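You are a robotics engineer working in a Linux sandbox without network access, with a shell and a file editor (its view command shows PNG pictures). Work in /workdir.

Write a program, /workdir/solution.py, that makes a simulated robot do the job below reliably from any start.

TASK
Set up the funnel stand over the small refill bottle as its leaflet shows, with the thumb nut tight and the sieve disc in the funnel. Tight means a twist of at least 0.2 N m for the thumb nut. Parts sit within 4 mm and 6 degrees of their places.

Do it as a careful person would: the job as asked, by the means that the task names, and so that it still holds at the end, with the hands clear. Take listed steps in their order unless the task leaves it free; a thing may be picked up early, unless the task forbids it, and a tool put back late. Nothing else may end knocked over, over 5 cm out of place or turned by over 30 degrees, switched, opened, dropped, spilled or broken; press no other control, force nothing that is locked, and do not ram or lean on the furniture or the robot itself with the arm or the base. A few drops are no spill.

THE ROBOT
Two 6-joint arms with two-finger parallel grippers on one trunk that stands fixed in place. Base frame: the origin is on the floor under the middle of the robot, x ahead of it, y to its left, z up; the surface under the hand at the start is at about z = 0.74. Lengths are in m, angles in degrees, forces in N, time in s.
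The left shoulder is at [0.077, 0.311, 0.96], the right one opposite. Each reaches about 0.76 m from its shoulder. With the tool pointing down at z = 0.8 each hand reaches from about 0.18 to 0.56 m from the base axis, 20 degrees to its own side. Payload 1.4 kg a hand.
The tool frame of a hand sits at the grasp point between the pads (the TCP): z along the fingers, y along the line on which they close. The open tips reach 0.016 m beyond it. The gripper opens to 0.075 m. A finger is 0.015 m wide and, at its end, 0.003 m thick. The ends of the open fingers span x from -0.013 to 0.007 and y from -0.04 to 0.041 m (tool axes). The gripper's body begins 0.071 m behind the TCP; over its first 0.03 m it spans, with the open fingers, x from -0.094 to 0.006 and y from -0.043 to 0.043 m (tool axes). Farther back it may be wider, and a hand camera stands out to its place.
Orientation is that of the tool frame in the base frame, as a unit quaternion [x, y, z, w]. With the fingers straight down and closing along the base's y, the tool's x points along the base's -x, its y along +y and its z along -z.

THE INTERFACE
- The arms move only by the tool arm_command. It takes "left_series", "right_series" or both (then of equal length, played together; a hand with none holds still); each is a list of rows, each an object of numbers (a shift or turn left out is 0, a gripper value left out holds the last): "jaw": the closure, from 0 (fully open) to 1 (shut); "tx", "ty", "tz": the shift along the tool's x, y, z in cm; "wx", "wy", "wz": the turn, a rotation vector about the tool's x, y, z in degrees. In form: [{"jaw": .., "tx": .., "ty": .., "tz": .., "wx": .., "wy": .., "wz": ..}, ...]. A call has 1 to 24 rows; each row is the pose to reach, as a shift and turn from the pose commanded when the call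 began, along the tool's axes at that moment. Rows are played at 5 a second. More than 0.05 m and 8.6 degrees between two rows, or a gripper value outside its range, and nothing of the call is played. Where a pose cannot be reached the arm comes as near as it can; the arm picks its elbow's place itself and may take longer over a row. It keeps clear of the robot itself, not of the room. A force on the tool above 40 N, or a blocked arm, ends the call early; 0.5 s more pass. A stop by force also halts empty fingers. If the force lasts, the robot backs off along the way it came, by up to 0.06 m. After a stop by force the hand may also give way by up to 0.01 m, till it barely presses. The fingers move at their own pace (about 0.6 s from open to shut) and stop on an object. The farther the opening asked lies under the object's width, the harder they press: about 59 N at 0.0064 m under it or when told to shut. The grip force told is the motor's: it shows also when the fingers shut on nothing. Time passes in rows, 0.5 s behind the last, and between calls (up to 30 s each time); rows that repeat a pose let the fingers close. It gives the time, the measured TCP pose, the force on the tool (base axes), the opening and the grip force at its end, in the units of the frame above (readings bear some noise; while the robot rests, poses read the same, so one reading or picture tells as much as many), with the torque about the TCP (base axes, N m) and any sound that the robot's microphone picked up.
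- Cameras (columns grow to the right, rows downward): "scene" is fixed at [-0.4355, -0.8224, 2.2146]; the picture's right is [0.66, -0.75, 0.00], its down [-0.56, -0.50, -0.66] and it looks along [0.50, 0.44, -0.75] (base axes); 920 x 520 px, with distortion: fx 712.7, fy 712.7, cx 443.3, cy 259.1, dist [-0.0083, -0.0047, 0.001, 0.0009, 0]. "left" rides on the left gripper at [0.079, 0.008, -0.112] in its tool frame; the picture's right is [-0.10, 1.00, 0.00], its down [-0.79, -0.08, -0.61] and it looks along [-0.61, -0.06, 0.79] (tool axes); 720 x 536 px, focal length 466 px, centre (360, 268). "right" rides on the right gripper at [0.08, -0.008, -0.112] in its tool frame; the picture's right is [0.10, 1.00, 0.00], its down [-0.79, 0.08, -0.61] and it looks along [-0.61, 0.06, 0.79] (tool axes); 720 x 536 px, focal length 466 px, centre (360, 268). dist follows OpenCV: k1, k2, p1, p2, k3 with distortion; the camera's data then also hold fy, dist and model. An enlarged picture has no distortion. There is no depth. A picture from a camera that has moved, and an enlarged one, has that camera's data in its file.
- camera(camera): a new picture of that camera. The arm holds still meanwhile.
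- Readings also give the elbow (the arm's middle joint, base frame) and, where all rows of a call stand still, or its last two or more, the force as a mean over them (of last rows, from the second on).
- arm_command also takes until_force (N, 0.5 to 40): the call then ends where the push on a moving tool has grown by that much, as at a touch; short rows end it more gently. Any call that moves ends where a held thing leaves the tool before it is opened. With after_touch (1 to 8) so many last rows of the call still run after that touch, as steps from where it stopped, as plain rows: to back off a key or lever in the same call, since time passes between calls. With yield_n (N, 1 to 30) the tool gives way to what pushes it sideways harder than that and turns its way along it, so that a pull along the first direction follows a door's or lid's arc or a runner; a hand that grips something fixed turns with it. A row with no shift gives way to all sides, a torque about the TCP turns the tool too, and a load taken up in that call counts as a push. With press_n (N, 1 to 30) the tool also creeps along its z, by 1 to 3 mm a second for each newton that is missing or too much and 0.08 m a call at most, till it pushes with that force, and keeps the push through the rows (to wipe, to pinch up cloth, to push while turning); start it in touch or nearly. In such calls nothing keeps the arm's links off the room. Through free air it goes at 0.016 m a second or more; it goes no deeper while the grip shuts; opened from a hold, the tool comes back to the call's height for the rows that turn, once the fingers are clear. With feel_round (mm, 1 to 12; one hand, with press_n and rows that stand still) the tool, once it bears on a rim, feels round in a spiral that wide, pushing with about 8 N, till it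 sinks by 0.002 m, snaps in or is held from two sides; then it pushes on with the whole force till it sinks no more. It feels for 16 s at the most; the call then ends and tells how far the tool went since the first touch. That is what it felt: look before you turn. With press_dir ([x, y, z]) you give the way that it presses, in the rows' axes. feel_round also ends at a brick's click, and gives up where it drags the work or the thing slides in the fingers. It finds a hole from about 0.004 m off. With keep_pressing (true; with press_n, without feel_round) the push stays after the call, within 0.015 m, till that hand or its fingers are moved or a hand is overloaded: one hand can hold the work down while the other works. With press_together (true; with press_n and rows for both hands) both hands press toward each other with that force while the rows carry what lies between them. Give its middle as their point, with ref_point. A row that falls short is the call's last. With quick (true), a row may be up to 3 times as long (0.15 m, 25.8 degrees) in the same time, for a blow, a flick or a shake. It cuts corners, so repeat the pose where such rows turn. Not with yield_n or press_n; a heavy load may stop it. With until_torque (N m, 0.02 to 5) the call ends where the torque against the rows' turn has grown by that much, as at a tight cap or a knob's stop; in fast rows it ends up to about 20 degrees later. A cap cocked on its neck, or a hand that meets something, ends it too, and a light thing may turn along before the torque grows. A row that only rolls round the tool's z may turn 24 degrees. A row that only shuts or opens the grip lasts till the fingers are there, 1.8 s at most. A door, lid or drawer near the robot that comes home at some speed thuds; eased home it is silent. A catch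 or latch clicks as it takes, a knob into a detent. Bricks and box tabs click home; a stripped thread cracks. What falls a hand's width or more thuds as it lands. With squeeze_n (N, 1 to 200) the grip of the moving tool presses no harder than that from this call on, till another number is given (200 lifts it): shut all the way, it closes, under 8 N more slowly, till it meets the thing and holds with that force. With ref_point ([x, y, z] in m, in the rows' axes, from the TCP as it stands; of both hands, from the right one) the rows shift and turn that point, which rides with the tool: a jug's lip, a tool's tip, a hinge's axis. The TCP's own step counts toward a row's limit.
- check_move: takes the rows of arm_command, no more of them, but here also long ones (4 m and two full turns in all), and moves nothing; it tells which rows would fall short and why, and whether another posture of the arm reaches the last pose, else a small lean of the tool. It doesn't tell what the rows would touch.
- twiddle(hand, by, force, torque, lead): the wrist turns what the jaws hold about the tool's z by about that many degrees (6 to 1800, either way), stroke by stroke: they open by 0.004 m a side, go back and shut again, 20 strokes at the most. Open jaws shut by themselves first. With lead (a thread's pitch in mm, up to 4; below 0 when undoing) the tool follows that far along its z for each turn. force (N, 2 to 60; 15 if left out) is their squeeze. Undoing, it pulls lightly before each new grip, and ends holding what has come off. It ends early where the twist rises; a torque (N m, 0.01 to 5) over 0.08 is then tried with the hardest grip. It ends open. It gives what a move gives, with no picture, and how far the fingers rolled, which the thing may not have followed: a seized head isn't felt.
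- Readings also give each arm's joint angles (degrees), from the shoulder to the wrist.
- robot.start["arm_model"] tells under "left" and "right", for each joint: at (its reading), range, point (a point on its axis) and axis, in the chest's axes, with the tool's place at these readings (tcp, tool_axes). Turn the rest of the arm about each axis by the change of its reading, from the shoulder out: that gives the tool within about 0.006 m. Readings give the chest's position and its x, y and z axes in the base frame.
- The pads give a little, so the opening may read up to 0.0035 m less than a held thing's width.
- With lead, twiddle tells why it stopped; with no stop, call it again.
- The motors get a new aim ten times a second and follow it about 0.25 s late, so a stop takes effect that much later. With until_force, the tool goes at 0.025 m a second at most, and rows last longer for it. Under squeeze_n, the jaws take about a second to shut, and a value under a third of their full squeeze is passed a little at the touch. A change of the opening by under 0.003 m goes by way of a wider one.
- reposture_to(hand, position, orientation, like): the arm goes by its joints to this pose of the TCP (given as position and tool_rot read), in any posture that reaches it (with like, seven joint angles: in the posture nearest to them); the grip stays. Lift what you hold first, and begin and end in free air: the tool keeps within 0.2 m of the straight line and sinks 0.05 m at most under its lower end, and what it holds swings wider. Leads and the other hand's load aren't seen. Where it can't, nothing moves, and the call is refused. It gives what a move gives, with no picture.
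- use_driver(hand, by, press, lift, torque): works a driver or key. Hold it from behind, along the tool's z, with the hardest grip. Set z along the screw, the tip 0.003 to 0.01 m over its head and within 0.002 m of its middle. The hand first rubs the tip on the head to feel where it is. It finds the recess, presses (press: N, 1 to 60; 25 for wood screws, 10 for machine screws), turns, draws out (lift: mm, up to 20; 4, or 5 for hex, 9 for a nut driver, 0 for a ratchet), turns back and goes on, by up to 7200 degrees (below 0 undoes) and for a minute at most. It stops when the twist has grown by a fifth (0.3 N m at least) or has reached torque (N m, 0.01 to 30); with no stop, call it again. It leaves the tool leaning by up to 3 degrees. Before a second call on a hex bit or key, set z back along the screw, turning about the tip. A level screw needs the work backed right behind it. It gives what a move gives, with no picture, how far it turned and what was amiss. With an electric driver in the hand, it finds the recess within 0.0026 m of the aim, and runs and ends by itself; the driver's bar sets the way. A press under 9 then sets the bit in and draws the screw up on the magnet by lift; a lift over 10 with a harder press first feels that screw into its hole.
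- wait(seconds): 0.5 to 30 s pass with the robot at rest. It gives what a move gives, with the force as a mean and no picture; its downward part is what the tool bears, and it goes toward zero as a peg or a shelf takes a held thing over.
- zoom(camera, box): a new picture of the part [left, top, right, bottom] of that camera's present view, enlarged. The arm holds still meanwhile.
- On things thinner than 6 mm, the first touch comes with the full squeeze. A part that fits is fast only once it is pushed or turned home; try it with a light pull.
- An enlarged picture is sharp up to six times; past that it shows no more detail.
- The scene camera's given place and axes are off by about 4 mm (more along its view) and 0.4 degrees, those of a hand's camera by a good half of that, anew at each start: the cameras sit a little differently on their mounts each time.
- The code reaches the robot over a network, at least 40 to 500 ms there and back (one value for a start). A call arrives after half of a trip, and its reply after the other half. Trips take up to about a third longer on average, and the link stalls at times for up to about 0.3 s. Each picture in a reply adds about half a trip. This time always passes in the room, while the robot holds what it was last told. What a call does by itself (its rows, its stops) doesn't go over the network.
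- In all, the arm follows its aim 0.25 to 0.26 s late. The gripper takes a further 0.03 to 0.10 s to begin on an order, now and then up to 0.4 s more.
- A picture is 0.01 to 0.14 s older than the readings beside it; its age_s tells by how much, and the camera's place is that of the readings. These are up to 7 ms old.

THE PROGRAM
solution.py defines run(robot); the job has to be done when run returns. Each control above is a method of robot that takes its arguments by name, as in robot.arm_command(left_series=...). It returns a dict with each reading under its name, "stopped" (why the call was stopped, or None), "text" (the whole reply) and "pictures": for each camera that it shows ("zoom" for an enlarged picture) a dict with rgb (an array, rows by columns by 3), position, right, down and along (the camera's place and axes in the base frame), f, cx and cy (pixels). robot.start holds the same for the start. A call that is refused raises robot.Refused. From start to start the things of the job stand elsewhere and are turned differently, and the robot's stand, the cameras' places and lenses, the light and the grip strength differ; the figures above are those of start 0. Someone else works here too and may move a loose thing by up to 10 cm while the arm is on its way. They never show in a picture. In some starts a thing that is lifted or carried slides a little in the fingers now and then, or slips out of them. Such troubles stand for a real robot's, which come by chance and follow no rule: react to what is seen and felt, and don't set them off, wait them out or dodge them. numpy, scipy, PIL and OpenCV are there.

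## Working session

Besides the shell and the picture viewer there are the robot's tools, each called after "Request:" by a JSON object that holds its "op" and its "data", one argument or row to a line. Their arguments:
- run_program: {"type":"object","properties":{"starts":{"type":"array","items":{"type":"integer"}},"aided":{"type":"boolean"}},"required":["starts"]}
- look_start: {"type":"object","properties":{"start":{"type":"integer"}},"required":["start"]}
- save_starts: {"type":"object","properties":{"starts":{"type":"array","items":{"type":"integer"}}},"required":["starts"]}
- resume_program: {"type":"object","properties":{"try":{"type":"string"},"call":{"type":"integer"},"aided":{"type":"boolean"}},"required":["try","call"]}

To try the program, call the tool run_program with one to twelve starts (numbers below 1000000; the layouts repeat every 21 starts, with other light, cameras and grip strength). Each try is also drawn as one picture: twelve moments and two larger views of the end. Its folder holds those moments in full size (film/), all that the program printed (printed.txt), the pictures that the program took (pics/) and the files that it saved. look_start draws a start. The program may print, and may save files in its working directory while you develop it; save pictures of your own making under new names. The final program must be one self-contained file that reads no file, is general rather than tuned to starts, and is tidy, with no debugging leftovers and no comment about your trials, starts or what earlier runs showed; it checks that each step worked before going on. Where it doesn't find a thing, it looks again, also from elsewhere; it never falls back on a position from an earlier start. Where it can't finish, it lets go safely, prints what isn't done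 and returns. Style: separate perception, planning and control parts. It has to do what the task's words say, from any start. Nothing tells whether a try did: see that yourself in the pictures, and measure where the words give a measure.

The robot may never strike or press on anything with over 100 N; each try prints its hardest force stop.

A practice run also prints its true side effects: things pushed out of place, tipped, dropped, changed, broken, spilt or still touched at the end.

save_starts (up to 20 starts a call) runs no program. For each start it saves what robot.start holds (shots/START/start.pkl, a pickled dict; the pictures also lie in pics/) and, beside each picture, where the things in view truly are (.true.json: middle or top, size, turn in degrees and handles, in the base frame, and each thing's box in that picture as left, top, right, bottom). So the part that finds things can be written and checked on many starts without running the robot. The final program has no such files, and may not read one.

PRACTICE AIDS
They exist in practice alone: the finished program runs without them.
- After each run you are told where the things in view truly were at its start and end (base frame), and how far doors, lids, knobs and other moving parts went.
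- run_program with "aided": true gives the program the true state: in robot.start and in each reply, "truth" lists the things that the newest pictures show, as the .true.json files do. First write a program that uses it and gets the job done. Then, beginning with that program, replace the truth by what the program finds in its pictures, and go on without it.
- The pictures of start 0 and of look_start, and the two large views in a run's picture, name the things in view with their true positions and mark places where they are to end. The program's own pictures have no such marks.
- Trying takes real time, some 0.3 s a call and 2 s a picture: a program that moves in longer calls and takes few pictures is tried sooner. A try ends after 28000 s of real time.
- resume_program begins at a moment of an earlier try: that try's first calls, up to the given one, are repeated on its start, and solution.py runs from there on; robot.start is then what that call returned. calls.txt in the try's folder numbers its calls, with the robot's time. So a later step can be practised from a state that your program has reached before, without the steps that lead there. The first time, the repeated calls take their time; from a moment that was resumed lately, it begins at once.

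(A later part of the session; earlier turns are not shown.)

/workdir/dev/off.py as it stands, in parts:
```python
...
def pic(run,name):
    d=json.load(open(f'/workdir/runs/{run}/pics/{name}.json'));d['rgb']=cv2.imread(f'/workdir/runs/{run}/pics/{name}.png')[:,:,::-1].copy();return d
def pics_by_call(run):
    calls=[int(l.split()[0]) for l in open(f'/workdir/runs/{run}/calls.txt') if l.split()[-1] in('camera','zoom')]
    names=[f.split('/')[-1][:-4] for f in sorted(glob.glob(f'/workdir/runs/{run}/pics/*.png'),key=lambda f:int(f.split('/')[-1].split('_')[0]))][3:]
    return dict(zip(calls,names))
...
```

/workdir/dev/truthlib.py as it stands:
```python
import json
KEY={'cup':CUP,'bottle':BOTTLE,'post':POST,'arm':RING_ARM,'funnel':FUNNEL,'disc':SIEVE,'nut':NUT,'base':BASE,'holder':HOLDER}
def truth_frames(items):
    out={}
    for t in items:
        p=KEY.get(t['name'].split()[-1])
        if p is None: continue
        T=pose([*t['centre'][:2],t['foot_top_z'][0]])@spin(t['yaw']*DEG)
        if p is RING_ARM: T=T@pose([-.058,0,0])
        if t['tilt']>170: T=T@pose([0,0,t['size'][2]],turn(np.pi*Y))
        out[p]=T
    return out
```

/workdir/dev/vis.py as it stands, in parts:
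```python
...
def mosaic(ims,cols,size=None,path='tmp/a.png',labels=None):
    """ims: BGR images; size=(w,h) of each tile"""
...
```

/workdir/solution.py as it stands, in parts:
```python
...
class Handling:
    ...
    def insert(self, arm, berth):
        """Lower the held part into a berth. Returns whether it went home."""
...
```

View /workdir/runs/051_start268/film.png

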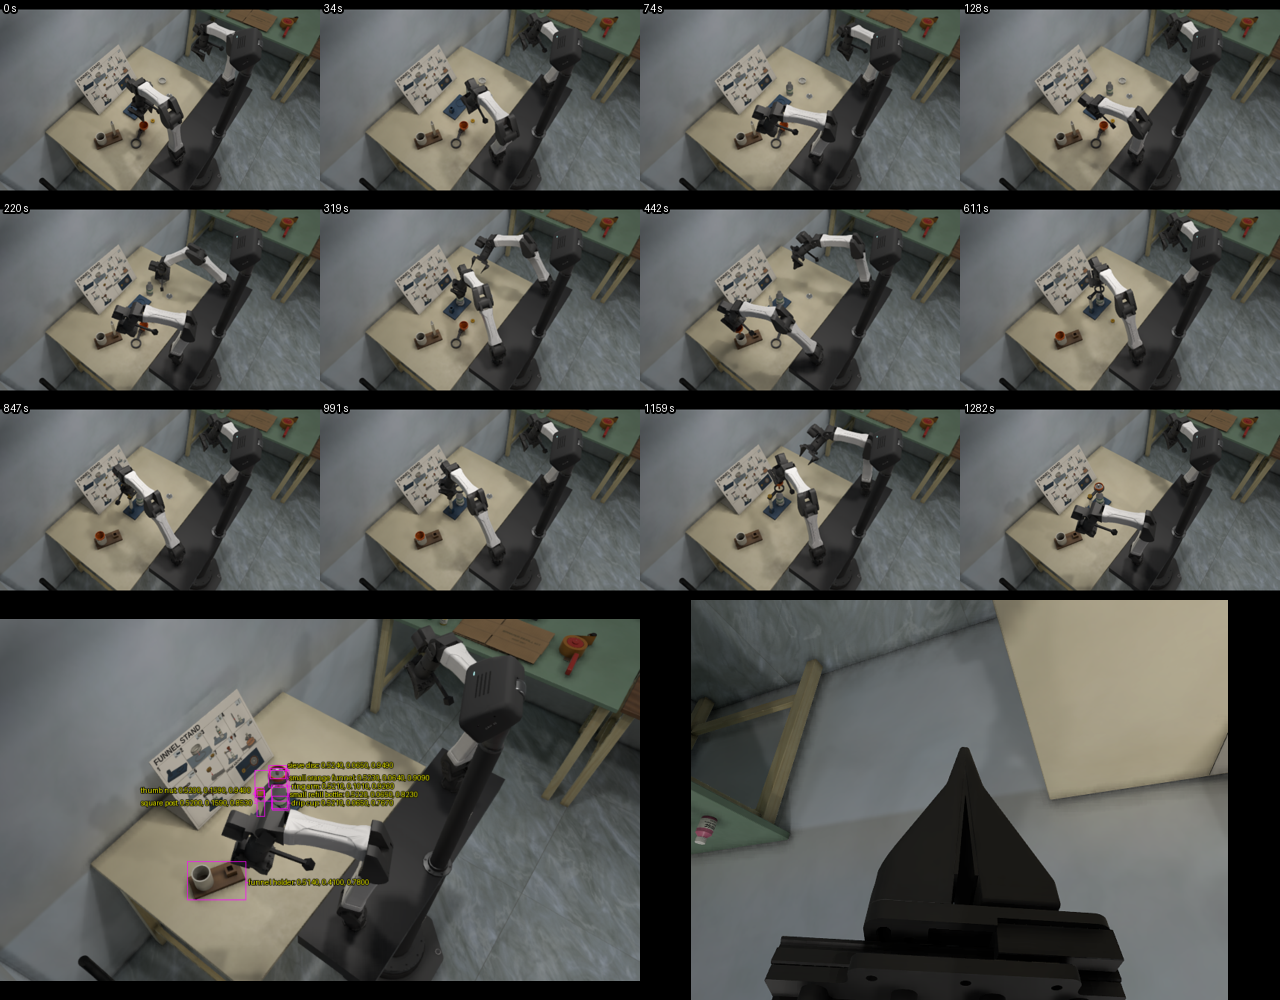

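```bash
cd /workdir; ls runs/051_start268; for s in 268 259; do echo == $s; tail -45 runs/051_start$s/calls.txt | cut -c1-130; done
```

```text
calls.txt
film
film.png
pics
printed.txt
solution.py
== 268
525 1187.1 s zoom
526 1193.5 s arm_command
527 1199.3 s arm_command
528 1201.0 s arm_command
529 1201.5 s camera
530 1203.3 s arm_command
531 1203.7 s camera
532 1205.5 s arm_command
533 1207.2 s arm_command
534 1208.3 s arm_command
535 1209.4 s arm_command
536 1210.5 s arm_command
537 1212.7 s arm_command
538 1214.0 s arm_command
539 1214.4 s camera
540 1220.5 s arm_command
541 1222.5 s arm_command
542 1223.7 s arm_command
543 1229.2 s arm_command
544 1229.6 s zoom
545 1230.2 s zoom
546 1230.9 s camera
547 1232.7 s arm_command
548 1233.8 s arm_command
549 1235.0 s arm_command
550 1236.1 s arm_command
551 1237.2 s arm_command
552 1240.2 s arm_command
553 1243.2 s arm_command
554 1244.3 s arm_command
555 1246.0 s arm_command
556 1247.7 s arm_command
557 1248.1 s camera
558 1248.8 s zoom
559 1249.3 s zoom
560 1255.5 s arm_command
561 1260.5 s arm_command
562 1260.9 s camera
563 1265.0 s arm_command
564 1270.8 s arm_command
565 1272.5 s arm_command
566 1272.9 s camera
567 1278.9 s arm_command
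568 1280.8 s arm_command
569 1281.2 s camera
== 259
519 1180.5 s arm_command
520 1180.9 s camera
521 1181.7 s zoom
522 1182.4 s zoom
523 1189.1 s arm_command
524 1191.7 s arm_command
525 1197.5 s arm_command
526 1199.0 s arm_command
527 1199.5 s camera
528 1201.2 s arm_command
529 1201.7 s camera
530 1203.8 s arm_command
531 1205.3 s arm_command
532 1207.7 s arm_command
533 1209.1 s arm_command
534 1209.6 s camera
535 1215.8 s arm_command
536 1217.8 s arm_command
537 1218.9 s arm_command
538 1224.4 s arm_command
539 1224.8 s zoom
540 1225.5 s zoom
541 1226.2 s camera
542 1228.4 s arm_command
543 1229.6 s arm_command
544 1230.8 s arm_command
545 1231.9 s arm_command
546 1233.1 s arm_command
547 1236.1 s arm_command
548 1239.1 s arm_command
549 1240.2 s arm_command
550 1242.0 s arm_command
551 1244.0 s arm_command
552 1244.5 s camera
553 1245.2 s zoom
554 1245.9 s zoom
555 1251.9 s arm_command
556 1257.8 s arm_command
557 1259.1 s arm_command
558 1259.5 s camera
559 1264.0 s arm_command
560 1269.5 s arm_command
561 1269.9 s camera
562 1275.6 s arm_command
563 1276.1 s camera
```

```bash
cd /workdir; grep -n "def gauge" -A32 solution.py; sed -n 1975,1995p solution.py; sed -n 2285,2435p solution.py
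```

```text
1269:    def gauge(self, part, expected, receiver, views, prior=belief(4, 2)):
1270-        """Where a part is in relation to the one that receives it, and the largest uncertainty of its place.
1271-
1272-        Both are fitted in the same views, so that the cameras' errors cancel.
1273-        """
1274-        home, sightings = self.things[receiver], []
1275-        for view in views:
1276-            reach = 0.016 if view.camera == "scene" else 0.008
1277-            anchor = fit(receiver.shape, home, view, belief(4, 0.5),
1278-                         self.screens(receiver, part) + [(part.shape, expected)], reach)
1279-            drift = receiver.nearest(anchor.frame, home) @ inv(home)
1280-            screens = [(shape, drift @ frame) for shape, frame in self.screens(part)]
1281-            found = fit(part.shape, drift @ expected, view, prior, screens, 0.008)
1282-            if min(anchor.score, found.score) > 0.48 and min(anchor.share, found.share) > 0.1:
1283-                anchored = seen_at(trust(receiver, view, anchor), home[:3, 3] - expected[:3, 3]) + belief(4, 0.5)
1284-                sightings.append((inv(drift) @ found.frame, loosened(trust(part, view, found), anchored)))
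1285-        sightings = agreeing(part, expected, prior, sightings)
1286-        frame, information = fused(part, expected, prior, sightings)
1287-        return frame, np.sqrt(np.linalg.eigvalsh(inv(information)[:3, :3]).max()) if sightings else np.inf
1288-
1289-
1290-# ======================================================================================
1291-# Planning: free space and routes
1292-# ======================================================================================
1293-
1294-def rod(start, end, radius_mm):
1295-    return Obstacle([drum(radius_mm, -radius_mm, norm(end - start) / MM + radius_mm)], along(start, end))
1296-
1297-
1298-SURROUNDINGS = [
1299-    Obstacle([brick(2000, 2000, 0, TABLE / MM)]),
1300-    Obstacle([brick(*PLATFORM), drum(90, 0, 790), drum(60, 860, 1600, -40)]),
1301-    *(Obstacle([drum(75, 860, 1020)], pose(shoulder(side) * [1, 1, 0])) for side in SIDES),
            proofs = proofs + 1 if (proofs or self.run_down()) and self.tighten() else 0
            if proofs == 2:
                return True
            self.regrip()
        return False


# ======================================================================================
# Control: looking around, taking parts and putting them down
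# ======================================================================================

MOST_SKEW = 0.9 * DEG       # of the ring arm, which has play on the post; the ring moves 1.7 mm with each degree
POST_PLAY = 2.5 * DEG       # in its socket; tightening the nut leaves the post at the clockwise end of it
POST_RETURN = 0.7 * DEG     # how far the post comes back from there once it is loaded
MOST_OFFSET = 3 * MM        # of the sieve disc, at which the play of all the parts under it adds up


class Handling:
    def __init__(self, robot):
        self.rig = Rig(robot.start)
        self.arms = {side: Arm(robot, self.rig, side) for side in SIDES}
        if not tight or not part.near(frame, berth.settled, *berth.seat.limits):
            self.place.loose[part] = frame
            raise Setback(f"the {part.name} does not sit right")
        self.place.mounted.append(part)

    def ring_pose(self):
        """The mounted ring arm's pose in relation to the base, by a look from above."""
        home = self.place.things[RING_ARM]
        for view in self.looks_at(carry(home, [0.06, 0, -0.06]), 3):
            frame, doubt = self.place.gauge(RING_ARM, home, BASE, [view], belief(3, [2, 2, 5]))
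            if np.isfinite(doubt) and Outline(RING_ARM.shape, frame, view, self.place.screens(RING_ARM)).share > 0.6:
                return frame
        raise Setback("the ring arm does not show well from above")

    def align_ring(self):
        """Returns whether the ring is over the bottle. If not, its arm is turned back, and the nut is due again."""
        place, home, frame = self.place, self.place.things[RING_ARM], self.ring_pose()
        skew = gap(frame, home)[5] + POST_RETURN
        if abs(skew) < MOST_SKEW:
            return True
        transfer = plan_adjustment(place, RING_ARM, frame)
        place.unmount(RING_ARM, frame)
        try:
            arm = self.grasp(RING_ARM, transfer)
            place.unmount(NUT)
            try:
                twist(arm, home[:3, 3], POST_PLAY - skew if skew < 0 else -skew)
            finally:
                place.loose[RING_ARM] = home
                self.let_go(arm, transfer.grip)
        finally:
            place.loose.pop(RING_ARM, None)
            place.mounted.append(RING_ARM)
        return False

    def look_over(self):
        """Views of the stand from above, one with each hand. The hands end at rest."""
        views = list(self.looks_at(carry(self.rig.base, [0, 0, 0.12]), 1))
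        self.rest()
        return views

    def centre_sieve(self, views):
        """If views show the sieve disc to be off the bottle's axis, slide it there. Returns whether that was needed."""
        place = self.place
        frame, doubt = place.gauge(SIEVE, place.things[SIEVE], BASE, views)
        offset = gap(frame, place.things[BOTTLE])[:3] * [1, 1, 0]
        if doubt > MOST_OFFSET or norm(offset) < MOST_OFFSET:
            return False
        transfer = plan_adjustment(place, SIEVE, frame)
        place.unmount(SIEVE, frame)
        arm = self.grasp(SIEVE, transfer)
        try:
            arm.settle(shifted(arm.tool, -offset), MM, 2)
        finally:
            if arm.load:
                self.leave(arm, place.berth(STAND_SEATS[SIEVE]))
        return True


# ======================================================================================
# The job
# ======================================================================================

MOST_MOVES, MOST_SETBACKS, MOST_ALIGNMENTS, MOST_CENTRINGS = 70, 14, 3, 2


class Job:
    def __init__(self, robot):
        self.handling = Handling(robot)
        self.place, self.arms = self.handling.place, self.handling.arms.values()
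        self.last_place, self.sought = None, set()
        self.setbacks = self.alignments = self.checks = 0
        self.straight = self.checked = False

    @property
    def undone(self):
        return [part for part in STAND_SEATS if part not in self.place.mounted]

    def park_loads(self):
        for arm in self.arms:
            if arm.load:
                self.handling.park(arm)

    def release_loads(self):
        for arm in self.arms:
            if arm.load:
                self.handling.set_down(arm)

    def mount(self, part):
        """Move a part onto the stand, or a step of the way; or else move aside what hinders that."""
        part, transfer = plan_step(self.place, part, 0.4 * np.clip(self.setbacks - 1, 0, 8))
        self.last_place = self.place.loose[part][:3, 3]
        if transfer is None:
            del self.place.loose[part]
            raise Setback(f"there is no way to take the {part.name}")
        self.handling.move(part, transfer)

    def check(self):
        """Look the finished stand over. After anything has been set right, it is looked over again."""
        views = self.handling.look_over()
        for part in self.place.audit([*views, self.place.view("scene")]):
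            print(f"The {part.name} does not show in its place.")
        if not self.undone:
            self.checks += 1
            self.checked = self.checks > MOST_CENTRINGS or not self.handling.centre_sieve(views)

    def move(self):
        """Do the next thing that brings the job on."""
        missing = set(self.place.missing)
        self.sought &= missing
        if self.handling.unexplored:
            self.handling.survey()
        elif not self.undone:
            self.check()
        elif missing - self.sought or self.undone[0] in missing:
            self.sought = missing
            self.handling.search(self.last_place)
        elif any(arm.load for arm in self.arms):
            self.park_loads()
        elif self.undone[0] is FUNNEL and not self.straight and self.alignments < MOST_ALIGNMENTS:
            self.alignments += 1
            self.straight = self.handling.align_ring()
        else:
            self.mount(self.undone[0])

    def attempt(self, step):
        try:
            step()
        except Exception as trouble:
            print(f"Setback: {trouble}.")
            self.setbacks += 1

    def do(self):
        for _ in range(MOST_MOVES):
            left = len(self.undone)
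            if self.checked or self.setbacks == MOST_SETBACKS:
                break
            self.attempt(self.move)
            if len(self.undone) < left:
                self.setbacks = 0
        for step in (self.park_loads, self.release_loads, self.handling.rest):
            self.attempt(step)


def run(robot):
    job = Job(robot)
    job.do()
    if job.undone:
        print("Not in place: " + ", ".join(part.name for part in job.undone) + ".")
    else:
        print("The funnel stand is set up.")
```

```bash
cd /workdir; cat dev/off.py; echo ----; cat tmp/s1.py; ls runs/051_start268/pics | tail -12; cat runs/051_start268/pics/$(ls runs/051_start268/pics | grep json | tail -2 | head -1); ls -t tmp/*.py | head -20
```

```text
import sys,glob,pickle,json,time
sys.path.insert(0,'/workdir/dev')
from sol import *
import sol
from vis import *
exec(open('/workdir/dev/truthlib.py').read())
np.set_printoptions(precision=1,suppress=True,linewidth=200)
U=np.array([1e3,1e3,1e3,1/DEG,1/DEG,1/DEG]);PARTS={p.name:p for p in THINGS}
class Un(pickle.Unpickler):
    def persistent_load(s,k): return None if k=='R' else PARTS[k[1:]] if k[0]=='P' else getattr(sol,k[1:])
def load(path): return Un(open(glob.glob('/workdir/runs/'+path)[0],'rb')).load()
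def pic(run,name):
    d=json.load(open(f'/workdir/runs/{run}/pics/{name}.json'));d['rgb']=cv2.imread(f'/workdir/runs/{run}/pics/{name}.png')[:,:,::-1].copy();return d
def pics_by_call(run):
    calls=[int(l.split()[0]) for l in open(f'/workdir/runs/{run}/calls.txt') if l.split()[-1] in('camera','zoom')]
    names=[f.split('/')[-1][:-4] for f in sorted(glob.glob(f'/workdir/runs/{run}/pics/*.png'),key=lambda f:int(f.split('/')[-1].split('_')[0]))][3:]
    return dict(zip(calls,names))
def overlay(view,items,screens=()):
    im=np.ascontiguousarray(view.rgb[:,:,::-1])
    for (sh,T),col in zip(items,[(0,255,0),(255,0,255),(255,255,0),(0,255,255)]*5):
        for p in Outline(sh,T,view,list(screens)).pixels: cv2.circle(im,(int(p[0]*8),int(p[1]*8)),7,col,-1,cv2.LINE_AA,3)
    return im
----
import sys;sys.path.insert(0,'/workdir/dev')
from off import *
run=sys.argv[1];m=pics_by_call(run);ims=[]
for c in [c for c in m if int(sys.argv[2])<=c<=int(sys.argv[3])][:20]:
    im=np.ascontiguousarray(pic(run,m[c])['rgb'][:,:,::-1]);cv2.putText(im,f'{c} {m[c]}',(5,40),0,1.2,(0,0,255),3);ims.append(im)
mosaic(ims,5,(380,280),'/workdir/tmp/a.png')
611_left.json
611_left.png
612_zoom.json
612_zoom.png
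613_zoom.json
613_zoom.png
616_left.json
616_left.png
620_right.json
620_right.png
623_scene.json
623_scene.png
{"position": [0.246, -0.0816, 1.147], "right": [-0.2375, 0.9022, 0.3601], "down": [0.5513, -0.18, 0.8147], "along": [0.7998, 0.3921, -0.4546], "f": 466.2, "cx": 360.0, "cy": 268.0, "age_s": 0.032}tmp/solution_051.py
tmp/g2.py
tmp/fd.py
tmp/e1.py
tmp/g1.py
tmp/skew2.py
tmp/solution_049.py
tmp/h3.py
tmp/h2.py
tmp/h1.py
tmp/solution_048.py
tmp/cmp2.py
tmp/cmp1.py
tmp/skewstat.py
tmp/fc.py
tmp/e7.py
tmp/r9.py
tmp/e6.py
tmp/r8.py
tmp/r7.py
```

```bash
cd /workdir; cat dev/src/35_rig.py; grep -n "class Workplace" -A75 dev/src/40_workplace.py
```

```text
# ======================================================================================
# Perception: where the hands and cameras truly are
# ======================================================================================

def read_tool(reply, side):
    return pose(reply[side + "_position"], Rotation.from_quat(reply[side + "_tool_rot"]).as_matrix())


class Rig:
    """The errors of the readings, estimated from views of the stand's base from many sides.

    Each camera has 24 numbers: joint zeros, joint give under weight, the pose of the arm's foot
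    and that of the camera on its mount. The scene camera uses only the last six.
    """

    def __init__(self, start):
        views = {name: View(name, picture) for name, picture in start["pictures"].items()}
        self.mounts = {side: inv(read_tool(start, side)) @ views[side].told for side in SIDES}
        self.errors = {name: np.zeros(24) for name in views}
        spread = np.r_[np.array([0.7, 0.7, 0.7, 3.5, 3.5, 4.0, 0.01, 0.05, 0.12, 0.6, 1.0, 2.0]) * DEG,
                       np.array([10, 10, 6]) * MM, np.array([0.4, 0.7, 0.3]) * DEG, [2.5 * MM] * 3, [0.25 * DEG] * 3]
        self.priors = {name: np.diag(spread ** -2) for name in views}
        self.priors["scene"][18:, 18:] = belief([4, 4, 8], 0.4)
        self.guesses = {name: np.zeros(24) for name in views}
        self.base, self.sightings = None, []
        for side in SIDES:
            self.use_fingers(side, views[side], read_tool(start, side), start[side + "_grip_width"])

    def forget_base(self):
        self.base, self.sightings = None, []
        self.errors = {name: guess.copy() for name, guess in self.guesses.items()}

    def foot(self, side):
        return nudged(pose(shoulder(side)), self.errors[side][12:18]) @ pose(-shoulder(side))

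    def joint_errors(self, side, joints):
        return self.errors[side][:6] + self.errors[side][6:12] * weight_torques(*chain(side, joints))

    def true_tool(self, side, reading):
        joints = joints_for(side, reading)
        bent = chain(side, joints + self.joint_errors(side, joints))[2]
        return self.foot(side) @ bent @ inv(chain(side, joints)[2]) @ reading

    def joints(self, side, tool):
        """The joint readings at which the tool truly has this pose."""
        joints = joints_for(side, inv(self.foot(side)) @ tool)
        return joints - self.joint_errors(side, joints - self.errors[side][:6])

    def links(self, side, joints):
        """The true joint points, axes and tool pose at these readings."""
        points, axes, tool = chain(side, joints + self.joint_errors(side, joints))
        foot = self.foot(side)
        return carry(foot, points), axes @ foot[:3, :3].T, foot @ tool

    def lens(self, side):
        """The hand camera's pose in the tool's frame."""
        return self.mounts[side] @ nudged(pose(), self.errors[side][18:])

    def true_camera(self, name, told):
        if name == "scene":
            return told @ nudged(pose(), self.errors[name][18:])
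        return self.true_tool(name, told @ inv(self.mounts[name])) @ self.lens(name)

    def slopes(self, name, told, point):
        """How a point that a camera sees moves with each of that camera's errors."""
        camera = self.true_camera(name, told)
        slopes = np.zeros((6, 24))
        slopes[:3, 18:21] = camera[:3, :3]
        hinges = [(slice(21, 24), camera[:3, 3], camera[:3, :3].T)]
        if name != "scene":
            points, axes, tool = self.links(name, joints_for(name, told @ inv(self.mounts[name])))
            hinges += [(slice(0, 6), points, axes), (slice(15, 18), shoulder(name), np.eye(3))]
            slopes[:3, 12:15] = np.eye(3)
        for columns, centres, directions in hinges:
            slopes[:, columns] = np.c_[np.cross(directions, point - centres), directions].T
        if name != "scene":
            slopes[:, 6:12] = slopes[:, :6] * weight_torques(points, axes, tool)
        return slopes

    def use_fingers(self, side, view, tool, width):
        """Fix a camera's place on its hand from the fingers in its picture."""
        fingers = fit(finger_edges(width), tool, view, belief(3, 0.3), search=0.006)
        lens = inv(fingers.frame) @ view.frame
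        slopes = np.eye(6)
        slopes[:3, 3:] = np.cross(np.eye(3), -lens[:3, 3]).T
        slopes = both(fingers.frame[:3, :3]) @ slopes @ both(lens[:3, :3])
        seen = slopes.T @ loosened(fingers.information, belief(0.2, 0.1)) @ slopes
        self.priors[side][18:, 18:] += seen
        change = gap(inv(self.mounts[side]) @ lens, pose())
        self.errors[side][18:] = self.guesses[side][18:] = np.linalg.solve(self.priors[side][18:, 18:], seen @ change)

    def use_base(self, view, found):
        """Add a fit of the base, and adjust the errors and the base's pose to all of them."""
        information = loosened(trust(BASE, view, found), belief(0.6, 0.15))
        axes = both(view.frame[:3, :3])
        self.sightings.append((view.camera, view.told, inv(view.frame) @ found.frame, axes.T @ information @ axes))
        if self.base is None:
            self.base = nearest_rest(BASE, found.frame)
        for robust in (False, True, True, True):
            self.adjust(robust)

    def adjust(self, robust):
        """One round of least squares; if robust, sightings that disagree count less."""
        columns = {name: np.arange(24) + 24 * i for i, name in enumerate(self.errors)}
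        matrix, pull, on_table = np.eye(75), np.zeros(75), np.eye(6)[:, [0, 1, 5]]
        for name, prior in self.priors.items():
            matrix[np.ix_(columns[name], columns[name])] += prior
            pull[columns[name]] = prior @ (self.guesses[name] - self.errors[name])
        for name, told, relative, information in self.sightings:
            camera = self.true_camera(name, told)
            miss = gap(self.base, camera @ relative)
            weight = both(camera[:3, :3]) @ information @ both(camera[:3, :3]).T
            weight = weight / (1 + robust * miss @ weight @ miss / 20)
            slopes = np.c_[self.slopes(name, told, (camera @ relative)[:3, 3]), -on_table]
            used = np.r_[columns[name], 72:75]
            matrix[np.ix_(used, used)] += slopes.T @ weight @ slopes
            pull[used] += slopes.T @ weight @ miss
        step = np.linalg.solve(matrix, pull)
        self.errors = {name: errors + step[columns[name]] for name, errors in self.errors.items()}
        self.base = nudged(self.base, on_table @ step[72:])
12:class Workplace:
13-    """What is known about the things, and the looks that keep it up to date. It moves nothing."""
14-
15-    def __init__(self, robot, rig, arms):
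16-        self.robot, self.rig, self.arms = robot, rig, arms
17-        self.cameras = {name: View(name, picture) for name, picture in robot.start["pictures"].items()}
18-        self.loose, self.mounted, self.table_colours = {}, [], {}
19-
20-    @property
21-    def things(self):
22-        """The pose of each thing that is known to be on the table or on the stand."""
23-        base = {} if self.rig.base is None else {BASE: self.rig.base}
24-        return {**base, **self.loose, **{part: self.berth(STAND_SEATS[part]).frame for part in self.mounted}}
25-
26-    @property
27-    def missing(self):
28-        known = [*self.things, *(arm.load.part for arm in self.arms.values() if arm.load)]
29-        return [part for part in THINGS if part not in known]
30-
31-    def berth(self, seat):
32-        root = self.loose[HOLDER] if seat.receiver is HOLDER else self.rig.base
33-        return Berth(root @ pose([seat.x * MM, 0, seat.z * MM]), seat)
34-
35-    def berths(self, part, seats=(STAND_SEATS, HOLDER_SEATS)):
36-        """The part's seats, as far as what is to receive it is there."""
37-        ready = [BASE, *self.mounted] + [HOLDER] * (HOLDER in self.loose)
38-        return [self.berth(places[part]) for places in seats if part in places and places[part].receiver in ready]
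39-
40-    def current(self, berths):
41-        """These berths as things stand now, for the base or the holder may have been moved."""
42-        return [self.berth(berth.seat) if berth.seat.receiver else berth for berth in berths
43-                if berth.seat.receiver in (None, *self.things)]
44-
45-    def unmount(self, part, frame=None):
46-        """Count a part as loose again, by default just where it is."""
47-        self.loose[part] = self.things[part] if frame is None else frame
48-        self.mounted.remove(part)
49-
50-    def whereabouts(self, part):
51-        """The berth that a loose part is in."""
52-        frame = self.loose[part]
53-        for berth in self.berths(part):
54-            offset = frame[:3, 3] - berth.frame[:3, 3]
55-            if norm(offset[:2]) < 0.02 and offset[2] > -0.01:
56-                return Berth(frame, replace(berth.seat, entry=max(0, berth.seat.entry - offset[2] / MM), stroke=0))
57-        return Berth(frame)
58-
59-    def others(self, *but):
60-        return {part: frame for part, frame in self.things.items() if part not in but}
61-
62-    def screens(self, *but):
63-        return [(part.shape, frame) for part, frame in self.others(*but).items()]
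64-
65-    def corrected(self, view):
66-        """Give a view the best known poses of its camera and of the hands."""
67-        view.frame = self.rig.true_camera(view.camera, view.told)
68-        view.screens = [(PLATFORM_SHAPE, pose([0.01, 0, 0]))]
69-        for side, reading, width in view.hands:
70-            joints = self.rig.links(side, joints_for(side, reading))[0]
71-            view.screens += [(hand_shape(width), self.rig.true_tool(side, reading))]
72-            view.screens += [limb_shape(joints[i], joints[i + 1]) for i in (1, 2, 3)]
73-        return view
74-
75-    def picture(self, camera, picture):
76-        view = View(camera, picture)
77-        view.hands = [(arm.side, arm.reading, arm.width) for arm in self.arms.values()]
78-        colour = table_colour(self.corrected(view), self.screens())
79-        view.table_colour = self.table_colours[camera] = self.table_colours.get(camera) if colour is None else colour
80-        return view
81-
82-    def view(self, camera):
83-        return self.picture(camera, self.robot.camera(camera=camera)["pictures"][camera])
84-
85-    def zoom(self, camera, point, size):
86-        """An enlarged view of about size metres around a point; None if that is out of the picture."""
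87-        whole = self.cameras[camera]
```

```bash
cd /workdir; cat > tmp/s2.py <<'E'
import sys;sys.path.insert(0,'/workdir/dev')
from off import *
ims=[]
for run in sys.argv[1:]:
    m=pics_by_call(run)
    for c in sorted(m)[-3:-1]:
        im=np.ascontiguousarray(pic(run,m[c])['rgb'][:,:,::-1]);cv2.putText(im,f'{run} {m[c]}',(5,40),0,1.0,(0,0,255),2);ims.append(im)
mosaic(ims,2,(720,536),'/workdir/tmp/a.png')
E
python3 tmp/s2.py 051_start268 051_start259; cat tmp/g1.py; echo ---; cat tmp/g2.py; echo ---; cat tmp/fd.py; grep -n "def looks_at" -A28 solution.py
```

```text
import sys;sys.path.insert(0,'/workdir/dev')
from off import *
import re,os
out=[]
for pat in sys.argv[2:]:
  for d in sorted(glob.glob('/workdir/runs/'+pat)):
    run=d.split('/')[-1];st=int(run.split('start')[1])
    if not os.path.exists(d+'/joints.pkl') or st%21 in(4,13): continue
    L=open(d+'/log.txt').read().split('\n');J={j[0]:j for j in pickle.load(open(d+'/joints.pkl','rb'))};m=pics_by_call(run)
    n=max(int(f.split('job')[-1][:-4]) for f in glob.glob(d+'/job*.pkl'))
    h,j=load(f'{run}/job{n}.pkl');w=h.place
    if len(w.mounted)<7: continue
    sv=[l for l in L if 'gauge sieve' in l][-1];t=np.array(eval(re.search(r'T(?:\(old\))?:\[([^\]]*)\]',sv).group(1)))
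    b=np.array([round((t[0]-.02)/.05)*.05+.02,round((t[1]+.035)/.05)*.05]);true=(t[:2]-b-[0,-.035])*1e3
    views=[]
    for c in m:
        if c>n and 'scene' not in m[c]:
            for s,a in h.arms.items():
                k=max(k for k in J if k<c and J[k][1]==s);a.reading=J[k][5]
            side=m[c].split('_')[1];h.arms[side].width=0.;views.append(w.picture(side,pic(run,m[c])))
    home=w.rig.base@pose([.035,0,.194]);res=[]
    for vs in [views]+[[v] for v in views]:
        f,sd=w.gauge(SIEVE,home,BASE,vs,belief(4,2));res.append(np.r_[gap(f,home)[:3]*1e3,sd*1e3])
    print(run,'true',true,'meas',*res,flush=True);out.append(np.r_[true,res[0]])
np.save(sys.argv[1],out)
---
import sys;sys.path.insert(0,'/workdir/dev')
from off import *
for d in sorted(glob.glob('/workdir/runs/04[567]_*'))[::2]:
    run=d.split('/')[-1];n=max(int(f.split('job')[-1][:-4]) for f in glob.glob(d+'/job*.pkl'))
    h,j=load(f'{run}/job{n}.pkl');w=h.place
    if len(w.mounted)<7: continue
    t=plan_adjustment(w,SIEVE,shifted(w.things[SIEVE],[.003,0,.002]));T=t.start@t.hold
    print(run,t.side,SIEVE.grips.index(t.grip),'lean %.0f c %.2f'%(np.arcsin(-T[2,0])/DEG,t.cost))
---

# harness: force the centring of the sieve
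_cs=Handling.centre_sieve
def cs(h,views):
    w=h.place;G['part']='disc';f,sd=w.gauge(SIEVE,w.things[SIEVE],BASE,views);off=gap(f,w.things[BOTTLE])[:2]*1e3
    log('CENTRE',off,'sd %.1f'%(sd*1e3),G['r'].tr(SIEVE),G['r'].tr(FUNNEL),G['r'].tr(RING_ARM),G['r'].tr(BASE))
    g=globals();old=g['norm']
    if sd<.003: g['norm']=lambda v,*a,**k:(g.__setitem__('norm',old),1.)[1] if np.shape(v)==(3,) and v[2]==0 and np.allclose(v[:2]*1e3,off) else old(v,*a,**k)
    try: return _cs(h,views)
    finally: g['norm']=old
Handling.centre_sieve=cs
wrap(Arm,'settle',lambda a,*x:a.tool,lambda t,r,a,goal,*x:a.load and a.load.part is SIEVE and len(x)==2 and x[1]==2 and x[0]==MM and log('SLID want',gap(goal,t)[:3]*1e3,'got',gap(a.tool,t)*U,G['r'].tr(SIEVE),G['r'].tr(FUNNEL)))
wrap(Handling,'look_over',None,lambda _,r,h:log('OVER',len(r),G['r'].tr(SIEVE),G['r'].tr(FUNNEL),G['r'].tr(RING_ARM),G['r'].tr(BASE)))
2044:    def looks_at(self, point, count):
2045-        """Views of a point from above, up to count with each free hand, the nearer one first."""
2046-        arms = sorted((arm for arm in self.arms.values() if not arm.load), key=lambda arm: -point[1] * SIDES[arm.side])
2047-        return self.looks((arm.side, tool) for arm in arms for tool in circling_looks(self.space(arm), point, count))
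2048-
2049-    def survey(self):
2050-        """Look over the table, correct the readings by the base, and find the things in what was seen."""
2051-        self.rig.forget_base()
2052-        self.rest()
2053-        views = [self.place.view("scene")]
2054-        plan = searching_looks([self.space(arm) for arm in self.arms.values()], None, 12, self.rng)
2055-        views += self.looks(sorted(plan[:8], key=lambda look: look[0]))
2056-        if not self.place.sight_base(*views) and not any(map(self.place.sight_base, self.looks(plan[8:]))):
2057-            raise Setback("the stand's base was not found")
2058-        for side in reversed(SIDES):
2059-            self.rest(self.arms[other(side)])
2060-            plan = circling_looks(self.space(self.arms[side]), self.rig.base[:3, 3] + 0.02 * Z, 7)
2061-            good = 0
2062-            for view in self.looks((side, tool) for tool in plan):
2063-                views.append(view)
2064-                good += self.place.sight_base(view)
2065-                if good == 4:
2066-                    break
2067-            if good < 2:
2068-                raise Setback(f"the {side} camera did not show the base well")
2069-        views = [self.place.corrected(view) for view in views]
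2070-        for part in self.place.missing:
2071-            self.place.find(part, views)
2072-        self.rest()
```

View /workdir/tmp/a.png

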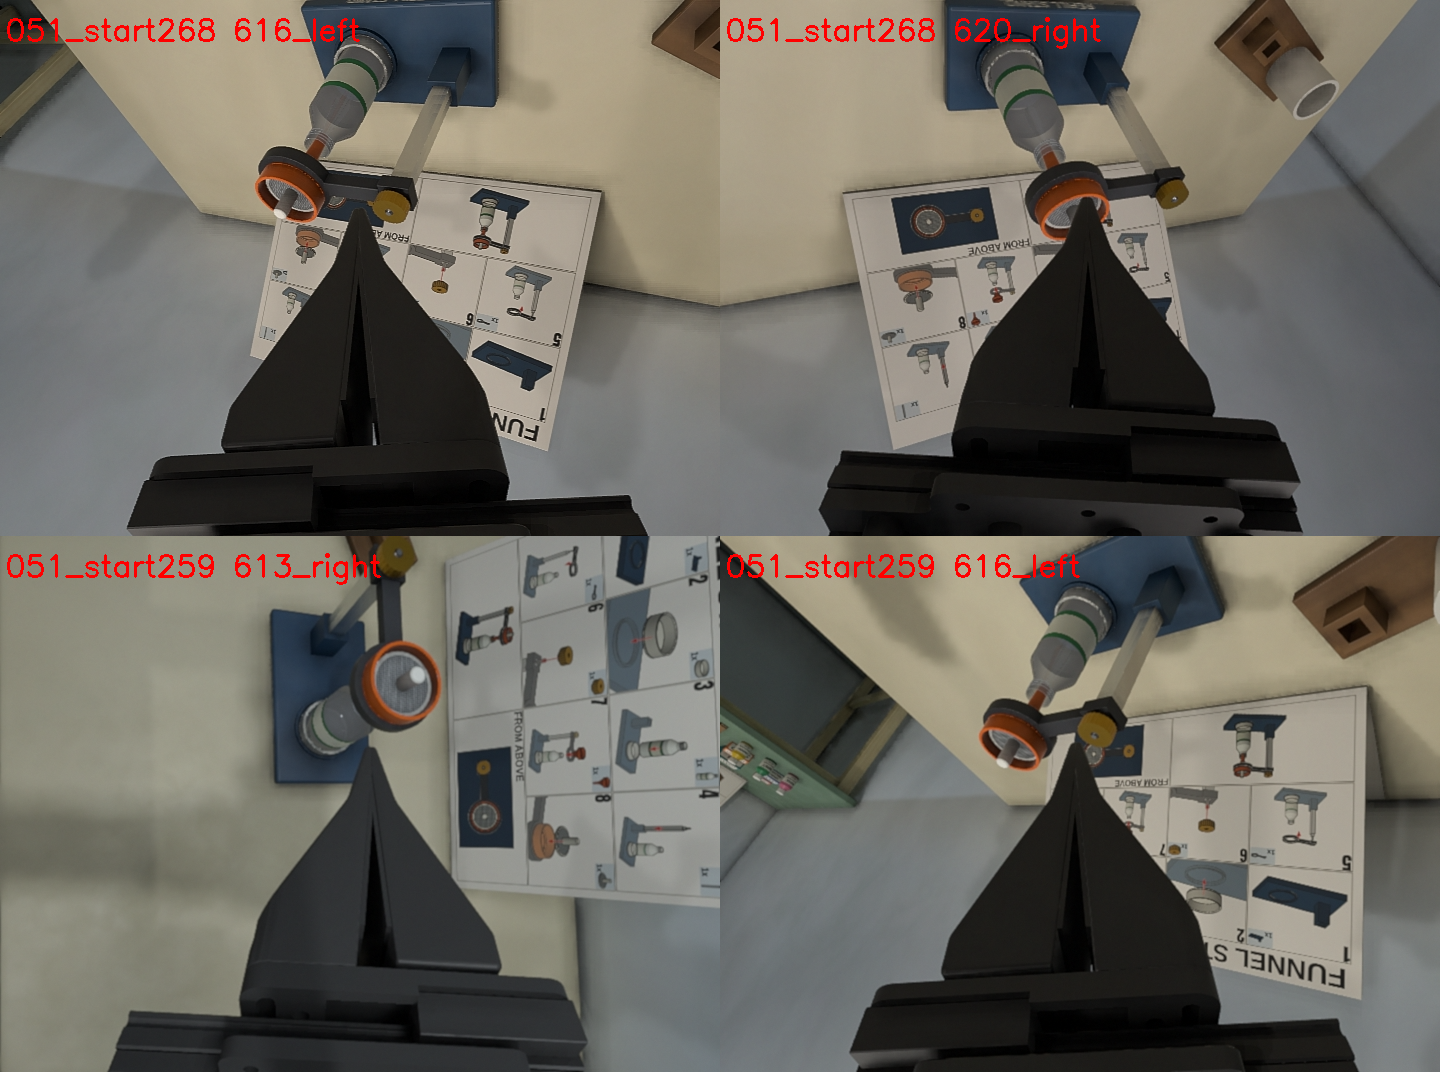

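```bash
cd /workdir; grep -n "^def belief" -A8 solution.py; grep -n "^def fused" -A16 solution.py; grep -n "^def agreeing" -A18 solution.py; grep -n "^def circling_looks" -A32 solution.py; grep -n "def looks(" -A22 solution.py; ls runs/050_start333 | tr '\n' ' '
```

```text
92:def belief(shifts_mm, turns_deg, axes=np.eye(3)):
93-    """The information matrix of a pose that is known this well along and about the axes."""
94-    spread = np.r_[np.ones(3) * shifts_mm * MM, np.ones(3) * turns_deg * DEG]
95-    return both(axes) @ np.diag(spread ** -2) @ both(axes).T
96-
97-
98-def loosened(information, floor):
99-    """Information after an error that is known as well as floor has been added."""
100-    return information - information @ np.linalg.solve(information + floor, information)
748:def fused(part, guess, prior, sightings):
749-    """The pose that agrees best with a guess and sightings, and its information. A guess far off counts less."""
750-    total = prior / (1 + (discord(part, guess, prior, sightings) / 20) ** 2) + sum(weight for _, weight in sightings)
751-    pull = sum((weight @ gap(part.nearest(frame, guess), guess) for frame, weight in sightings), np.zeros(6))
752-    return nudged(guess, np.linalg.solve(total, pull)), total
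753-
754-
755-def agreeing(part, guess, prior, sightings):
756-    """The sightings without those that contradict the rest; a fit may have caught on the wrong edges."""
757-    def cost(chosen):
758-        frame = fused(part, guess, prior, chosen)[0]
759-        misses = [(gap(part.nearest(seen, frame), frame), weight) for seen, weight in [*chosen, (guess, prior)]]
760-        return sum(miss @ weight @ miss for miss, weight in misses) + 25 * (len(sightings) - len(chosen))
761-
762-    choices = (itertools.combinations(sightings, count) for count in range(len(sightings) + 1))
763-    return min(itertools.chain(*choices), key=cost)
764-
755:def agreeing(part, guess, prior, sightings):
756-    """The sightings without those that contradict the rest; a fit may have caught on the wrong edges."""
757-    def cost(chosen):
758-        frame = fused(part, guess, prior, chosen)[0]
759-        misses = [(gap(part.nearest(seen, frame), frame), weight) for seen, weight in [*chosen, (guess, prior)]]
760-        return sum(miss @ weight @ miss for miss, weight in misses) + 25 * (len(sightings) - len(chosen))
761-
762-    choices = (itertools.combinations(sightings, count) for count in range(len(sightings) + 1))
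763-    return min(itertools.chain(*choices), key=cost)
764-
765-
766-# ======================================================================================
767-# Perception: finding things on the table by colour and form
768-# ======================================================================================
769-
770-def table_grid(step, far=0.74):
771-    x, y = np.meshgrid(np.arange(0.17, far, step), np.arange(-0.68, 0.5, step))
772-    return np.dstack([x, y, np.full(x.shape, TABLE)])
773-
1501:def circling_looks(space, point, count):
1502-    """Tool poses that look down on a point with the joints in ways that are as unlike as can be."""
1503-    tools, strain = vantages(space, [point], [0.28, 0.36, 0.44])
1504-    tools = tools[(coverage(tools @ space.rig.lens(space.side), point[None])[:, 0] > 0.85) & (strain < 1)]
1505-    postures, looks = space.rig.joints(space.side, tools), []
1506-    novelty = 9 - effort(postures, RESTING_JOINTS[space.side])
1507-    for _ in range(min(count, len(tools))):
1508-        looks.append(tools[novelty.argmax()])
1509-        novelty = np.minimum(novelty, norm((postures - postures[novelty.argmax()]) * [2, 1, 1, 1, 1, 0.6], axis=1))
1510-    return looks
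1511-
1512-
1513-def watching_looks(space, tool, point, partner, blockers):
1514-    """Tool poses, the best first, that see a point across the line of sight of the partner hand, and keep off it."""
1515-    rig, side = space.rig, space.side
1516-    room = Space(rig, side, space.obstacles + [Obstacle([drum(130, -60, 150)], pose(partner[:3, 3]))])
1517-    tools, strain = vantages(room, [point], [0.3, 0.38, 0.46, 0.54, 0.62])
1518-    sights = (tools @ rig.lens(side))[:, :3, 3] - point
1519-    across = np.sin(angle_between(sights, (partner @ rig.lens(other(side)))[:3, 3] - point))
1520-    costs = strain + 4 * (1 - across) + 4 * (unit(sights)[:, 2] - 0.45) ** 2 + norm(sights, axis=1)
1521-    costs += 0.5 * effort(rig.joints(side, tools), rig.joints(side, tool))
1522-    free = in_sight(sights + point, point, blockers + [Obstacle(HAND_BULK, partner)])
1523-    return tools[free][costs[free].argsort()]
1524-
1525-
1526-# ======================================================================================
1527-# Planning: how to take a part so that it can also be put where it belongs
1528-# ======================================================================================
1529-
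1530-BACK_OFF = pose([0, 0, -0.06])
1531-LEANS = np.arange(-180, 180, 7.5) * DEG
1532-LAYOVER_COST, BLIND_COST = 1.2, 1.0
1533-
2035:    def looks(self, plan):
2036-        """Views from pairs of hand and tool pose, as far as these can be reached."""
2037-        for side, tool in plan:
2038-            self.rest(self.arms[other(side)])
2039-            if self.space(self.arms[side]).route(self.arms[side].tool, tool, 0.015) is not None:
2040-                with suppress(Setback):
2041-                    self.go(self.arms[side], tool, 0)
2042-                yield self.place.view(side)
2043-
2044-    def looks_at(self, point, count):
2045-        """Views of a point from above, up to count with each free hand, the nearer one first."""
2046-        arms = sorted((arm for arm in self.arms.values() if not arm.load), key=lambda arm: -point[1] * SIDES[arm.side])
2047-        return self.looks((arm.side, tool) for arm in arms for tool in circling_looks(self.space(arm), point, count))
2048-
2049-    def survey(self):
2050-        """Look over the table, correct the readings by the base, and find the things in what was seen."""
2051-        self.rig.forget_base()
2052-        self.rest()
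2053-        views = [self.place.view("scene")]
2054-        plan = searching_looks([self.space(arm) for arm in self.arms.values()], None, 12, self.rng)
2055-        views += self.looks(sorted(plan[:8], key=lambda look: look[0]))
2056-        if not self.place.sight_base(*views) and not any(map(self.place.sight_base, self.looks(plan[8:]))):
2057-            raise Setback("the stand's base was not found")
calls.txt d001.jpg d002.jpg d003.jpg d004.jpg d005.jpg d006.jpg d007.jpg d008.jpg d009.jpg d010.jpg d011.jpg d012.jpg d013.jpg d014.jpg d015.jpg d016.jpg d017.jpg d018.jpg d019.jpg d020.jpg d021.jpg d022.jpg d023.jpg d024.jpg d025.jpg d026.jpg d027.jpg d028.jpg d029.jpg d030.jpg d031.jpg d032.jpg d033.jpg d034.jpg d035.jpg d036.jpg d037.jpg d038.jpg d039.jpg d040.jpg d041.jpg d042.jpg d043.jpg d044.jpg d045.jpg d046.jpg d047.jpg d048.jpg d049.jpg d050.jpg d051.jpg d052.jpg d053.jpg d054.jpg d055.jpg d056.jpg d057.jpg d058.jpg d059.jpg d060.jpg d061.jpg d062.jpg d063.jpg d064.jpg d065.jpg d066.jpg d067.jpg d068.jpg d069.jpg d070.jpg d071.jpg d072.jpg d073.jpg d074.jpg d075.jpg d076.jpg d077.jpg d078.jpg d079.jpg d080.jpg d081.jpg d082.jpg d083.jpg d084.jpg d085.jpg d086.jpg d087.jpg d088.jpg d089.jpg d090.jpg d091.jpg d092.jpg d093.jpg d094.jpg d095.jpg d096.jpg d097.jpg d098.jpg d099.jpg d100.jpg d101.jpg d102.jpg d103.jpg d104.jpg film film.png job0.pkl job117.pkl job158.pkl job186.pkl job229.pkl job425.pkl job448.pkl job484.pkl job489.pkl job51.pkl job522.pkl job54.pkl job556.pkl job585.pkl job606.pkl job84.pkl joints.pkl log.txt pics printed.txt raw.txt solution.py views.pkl 
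```

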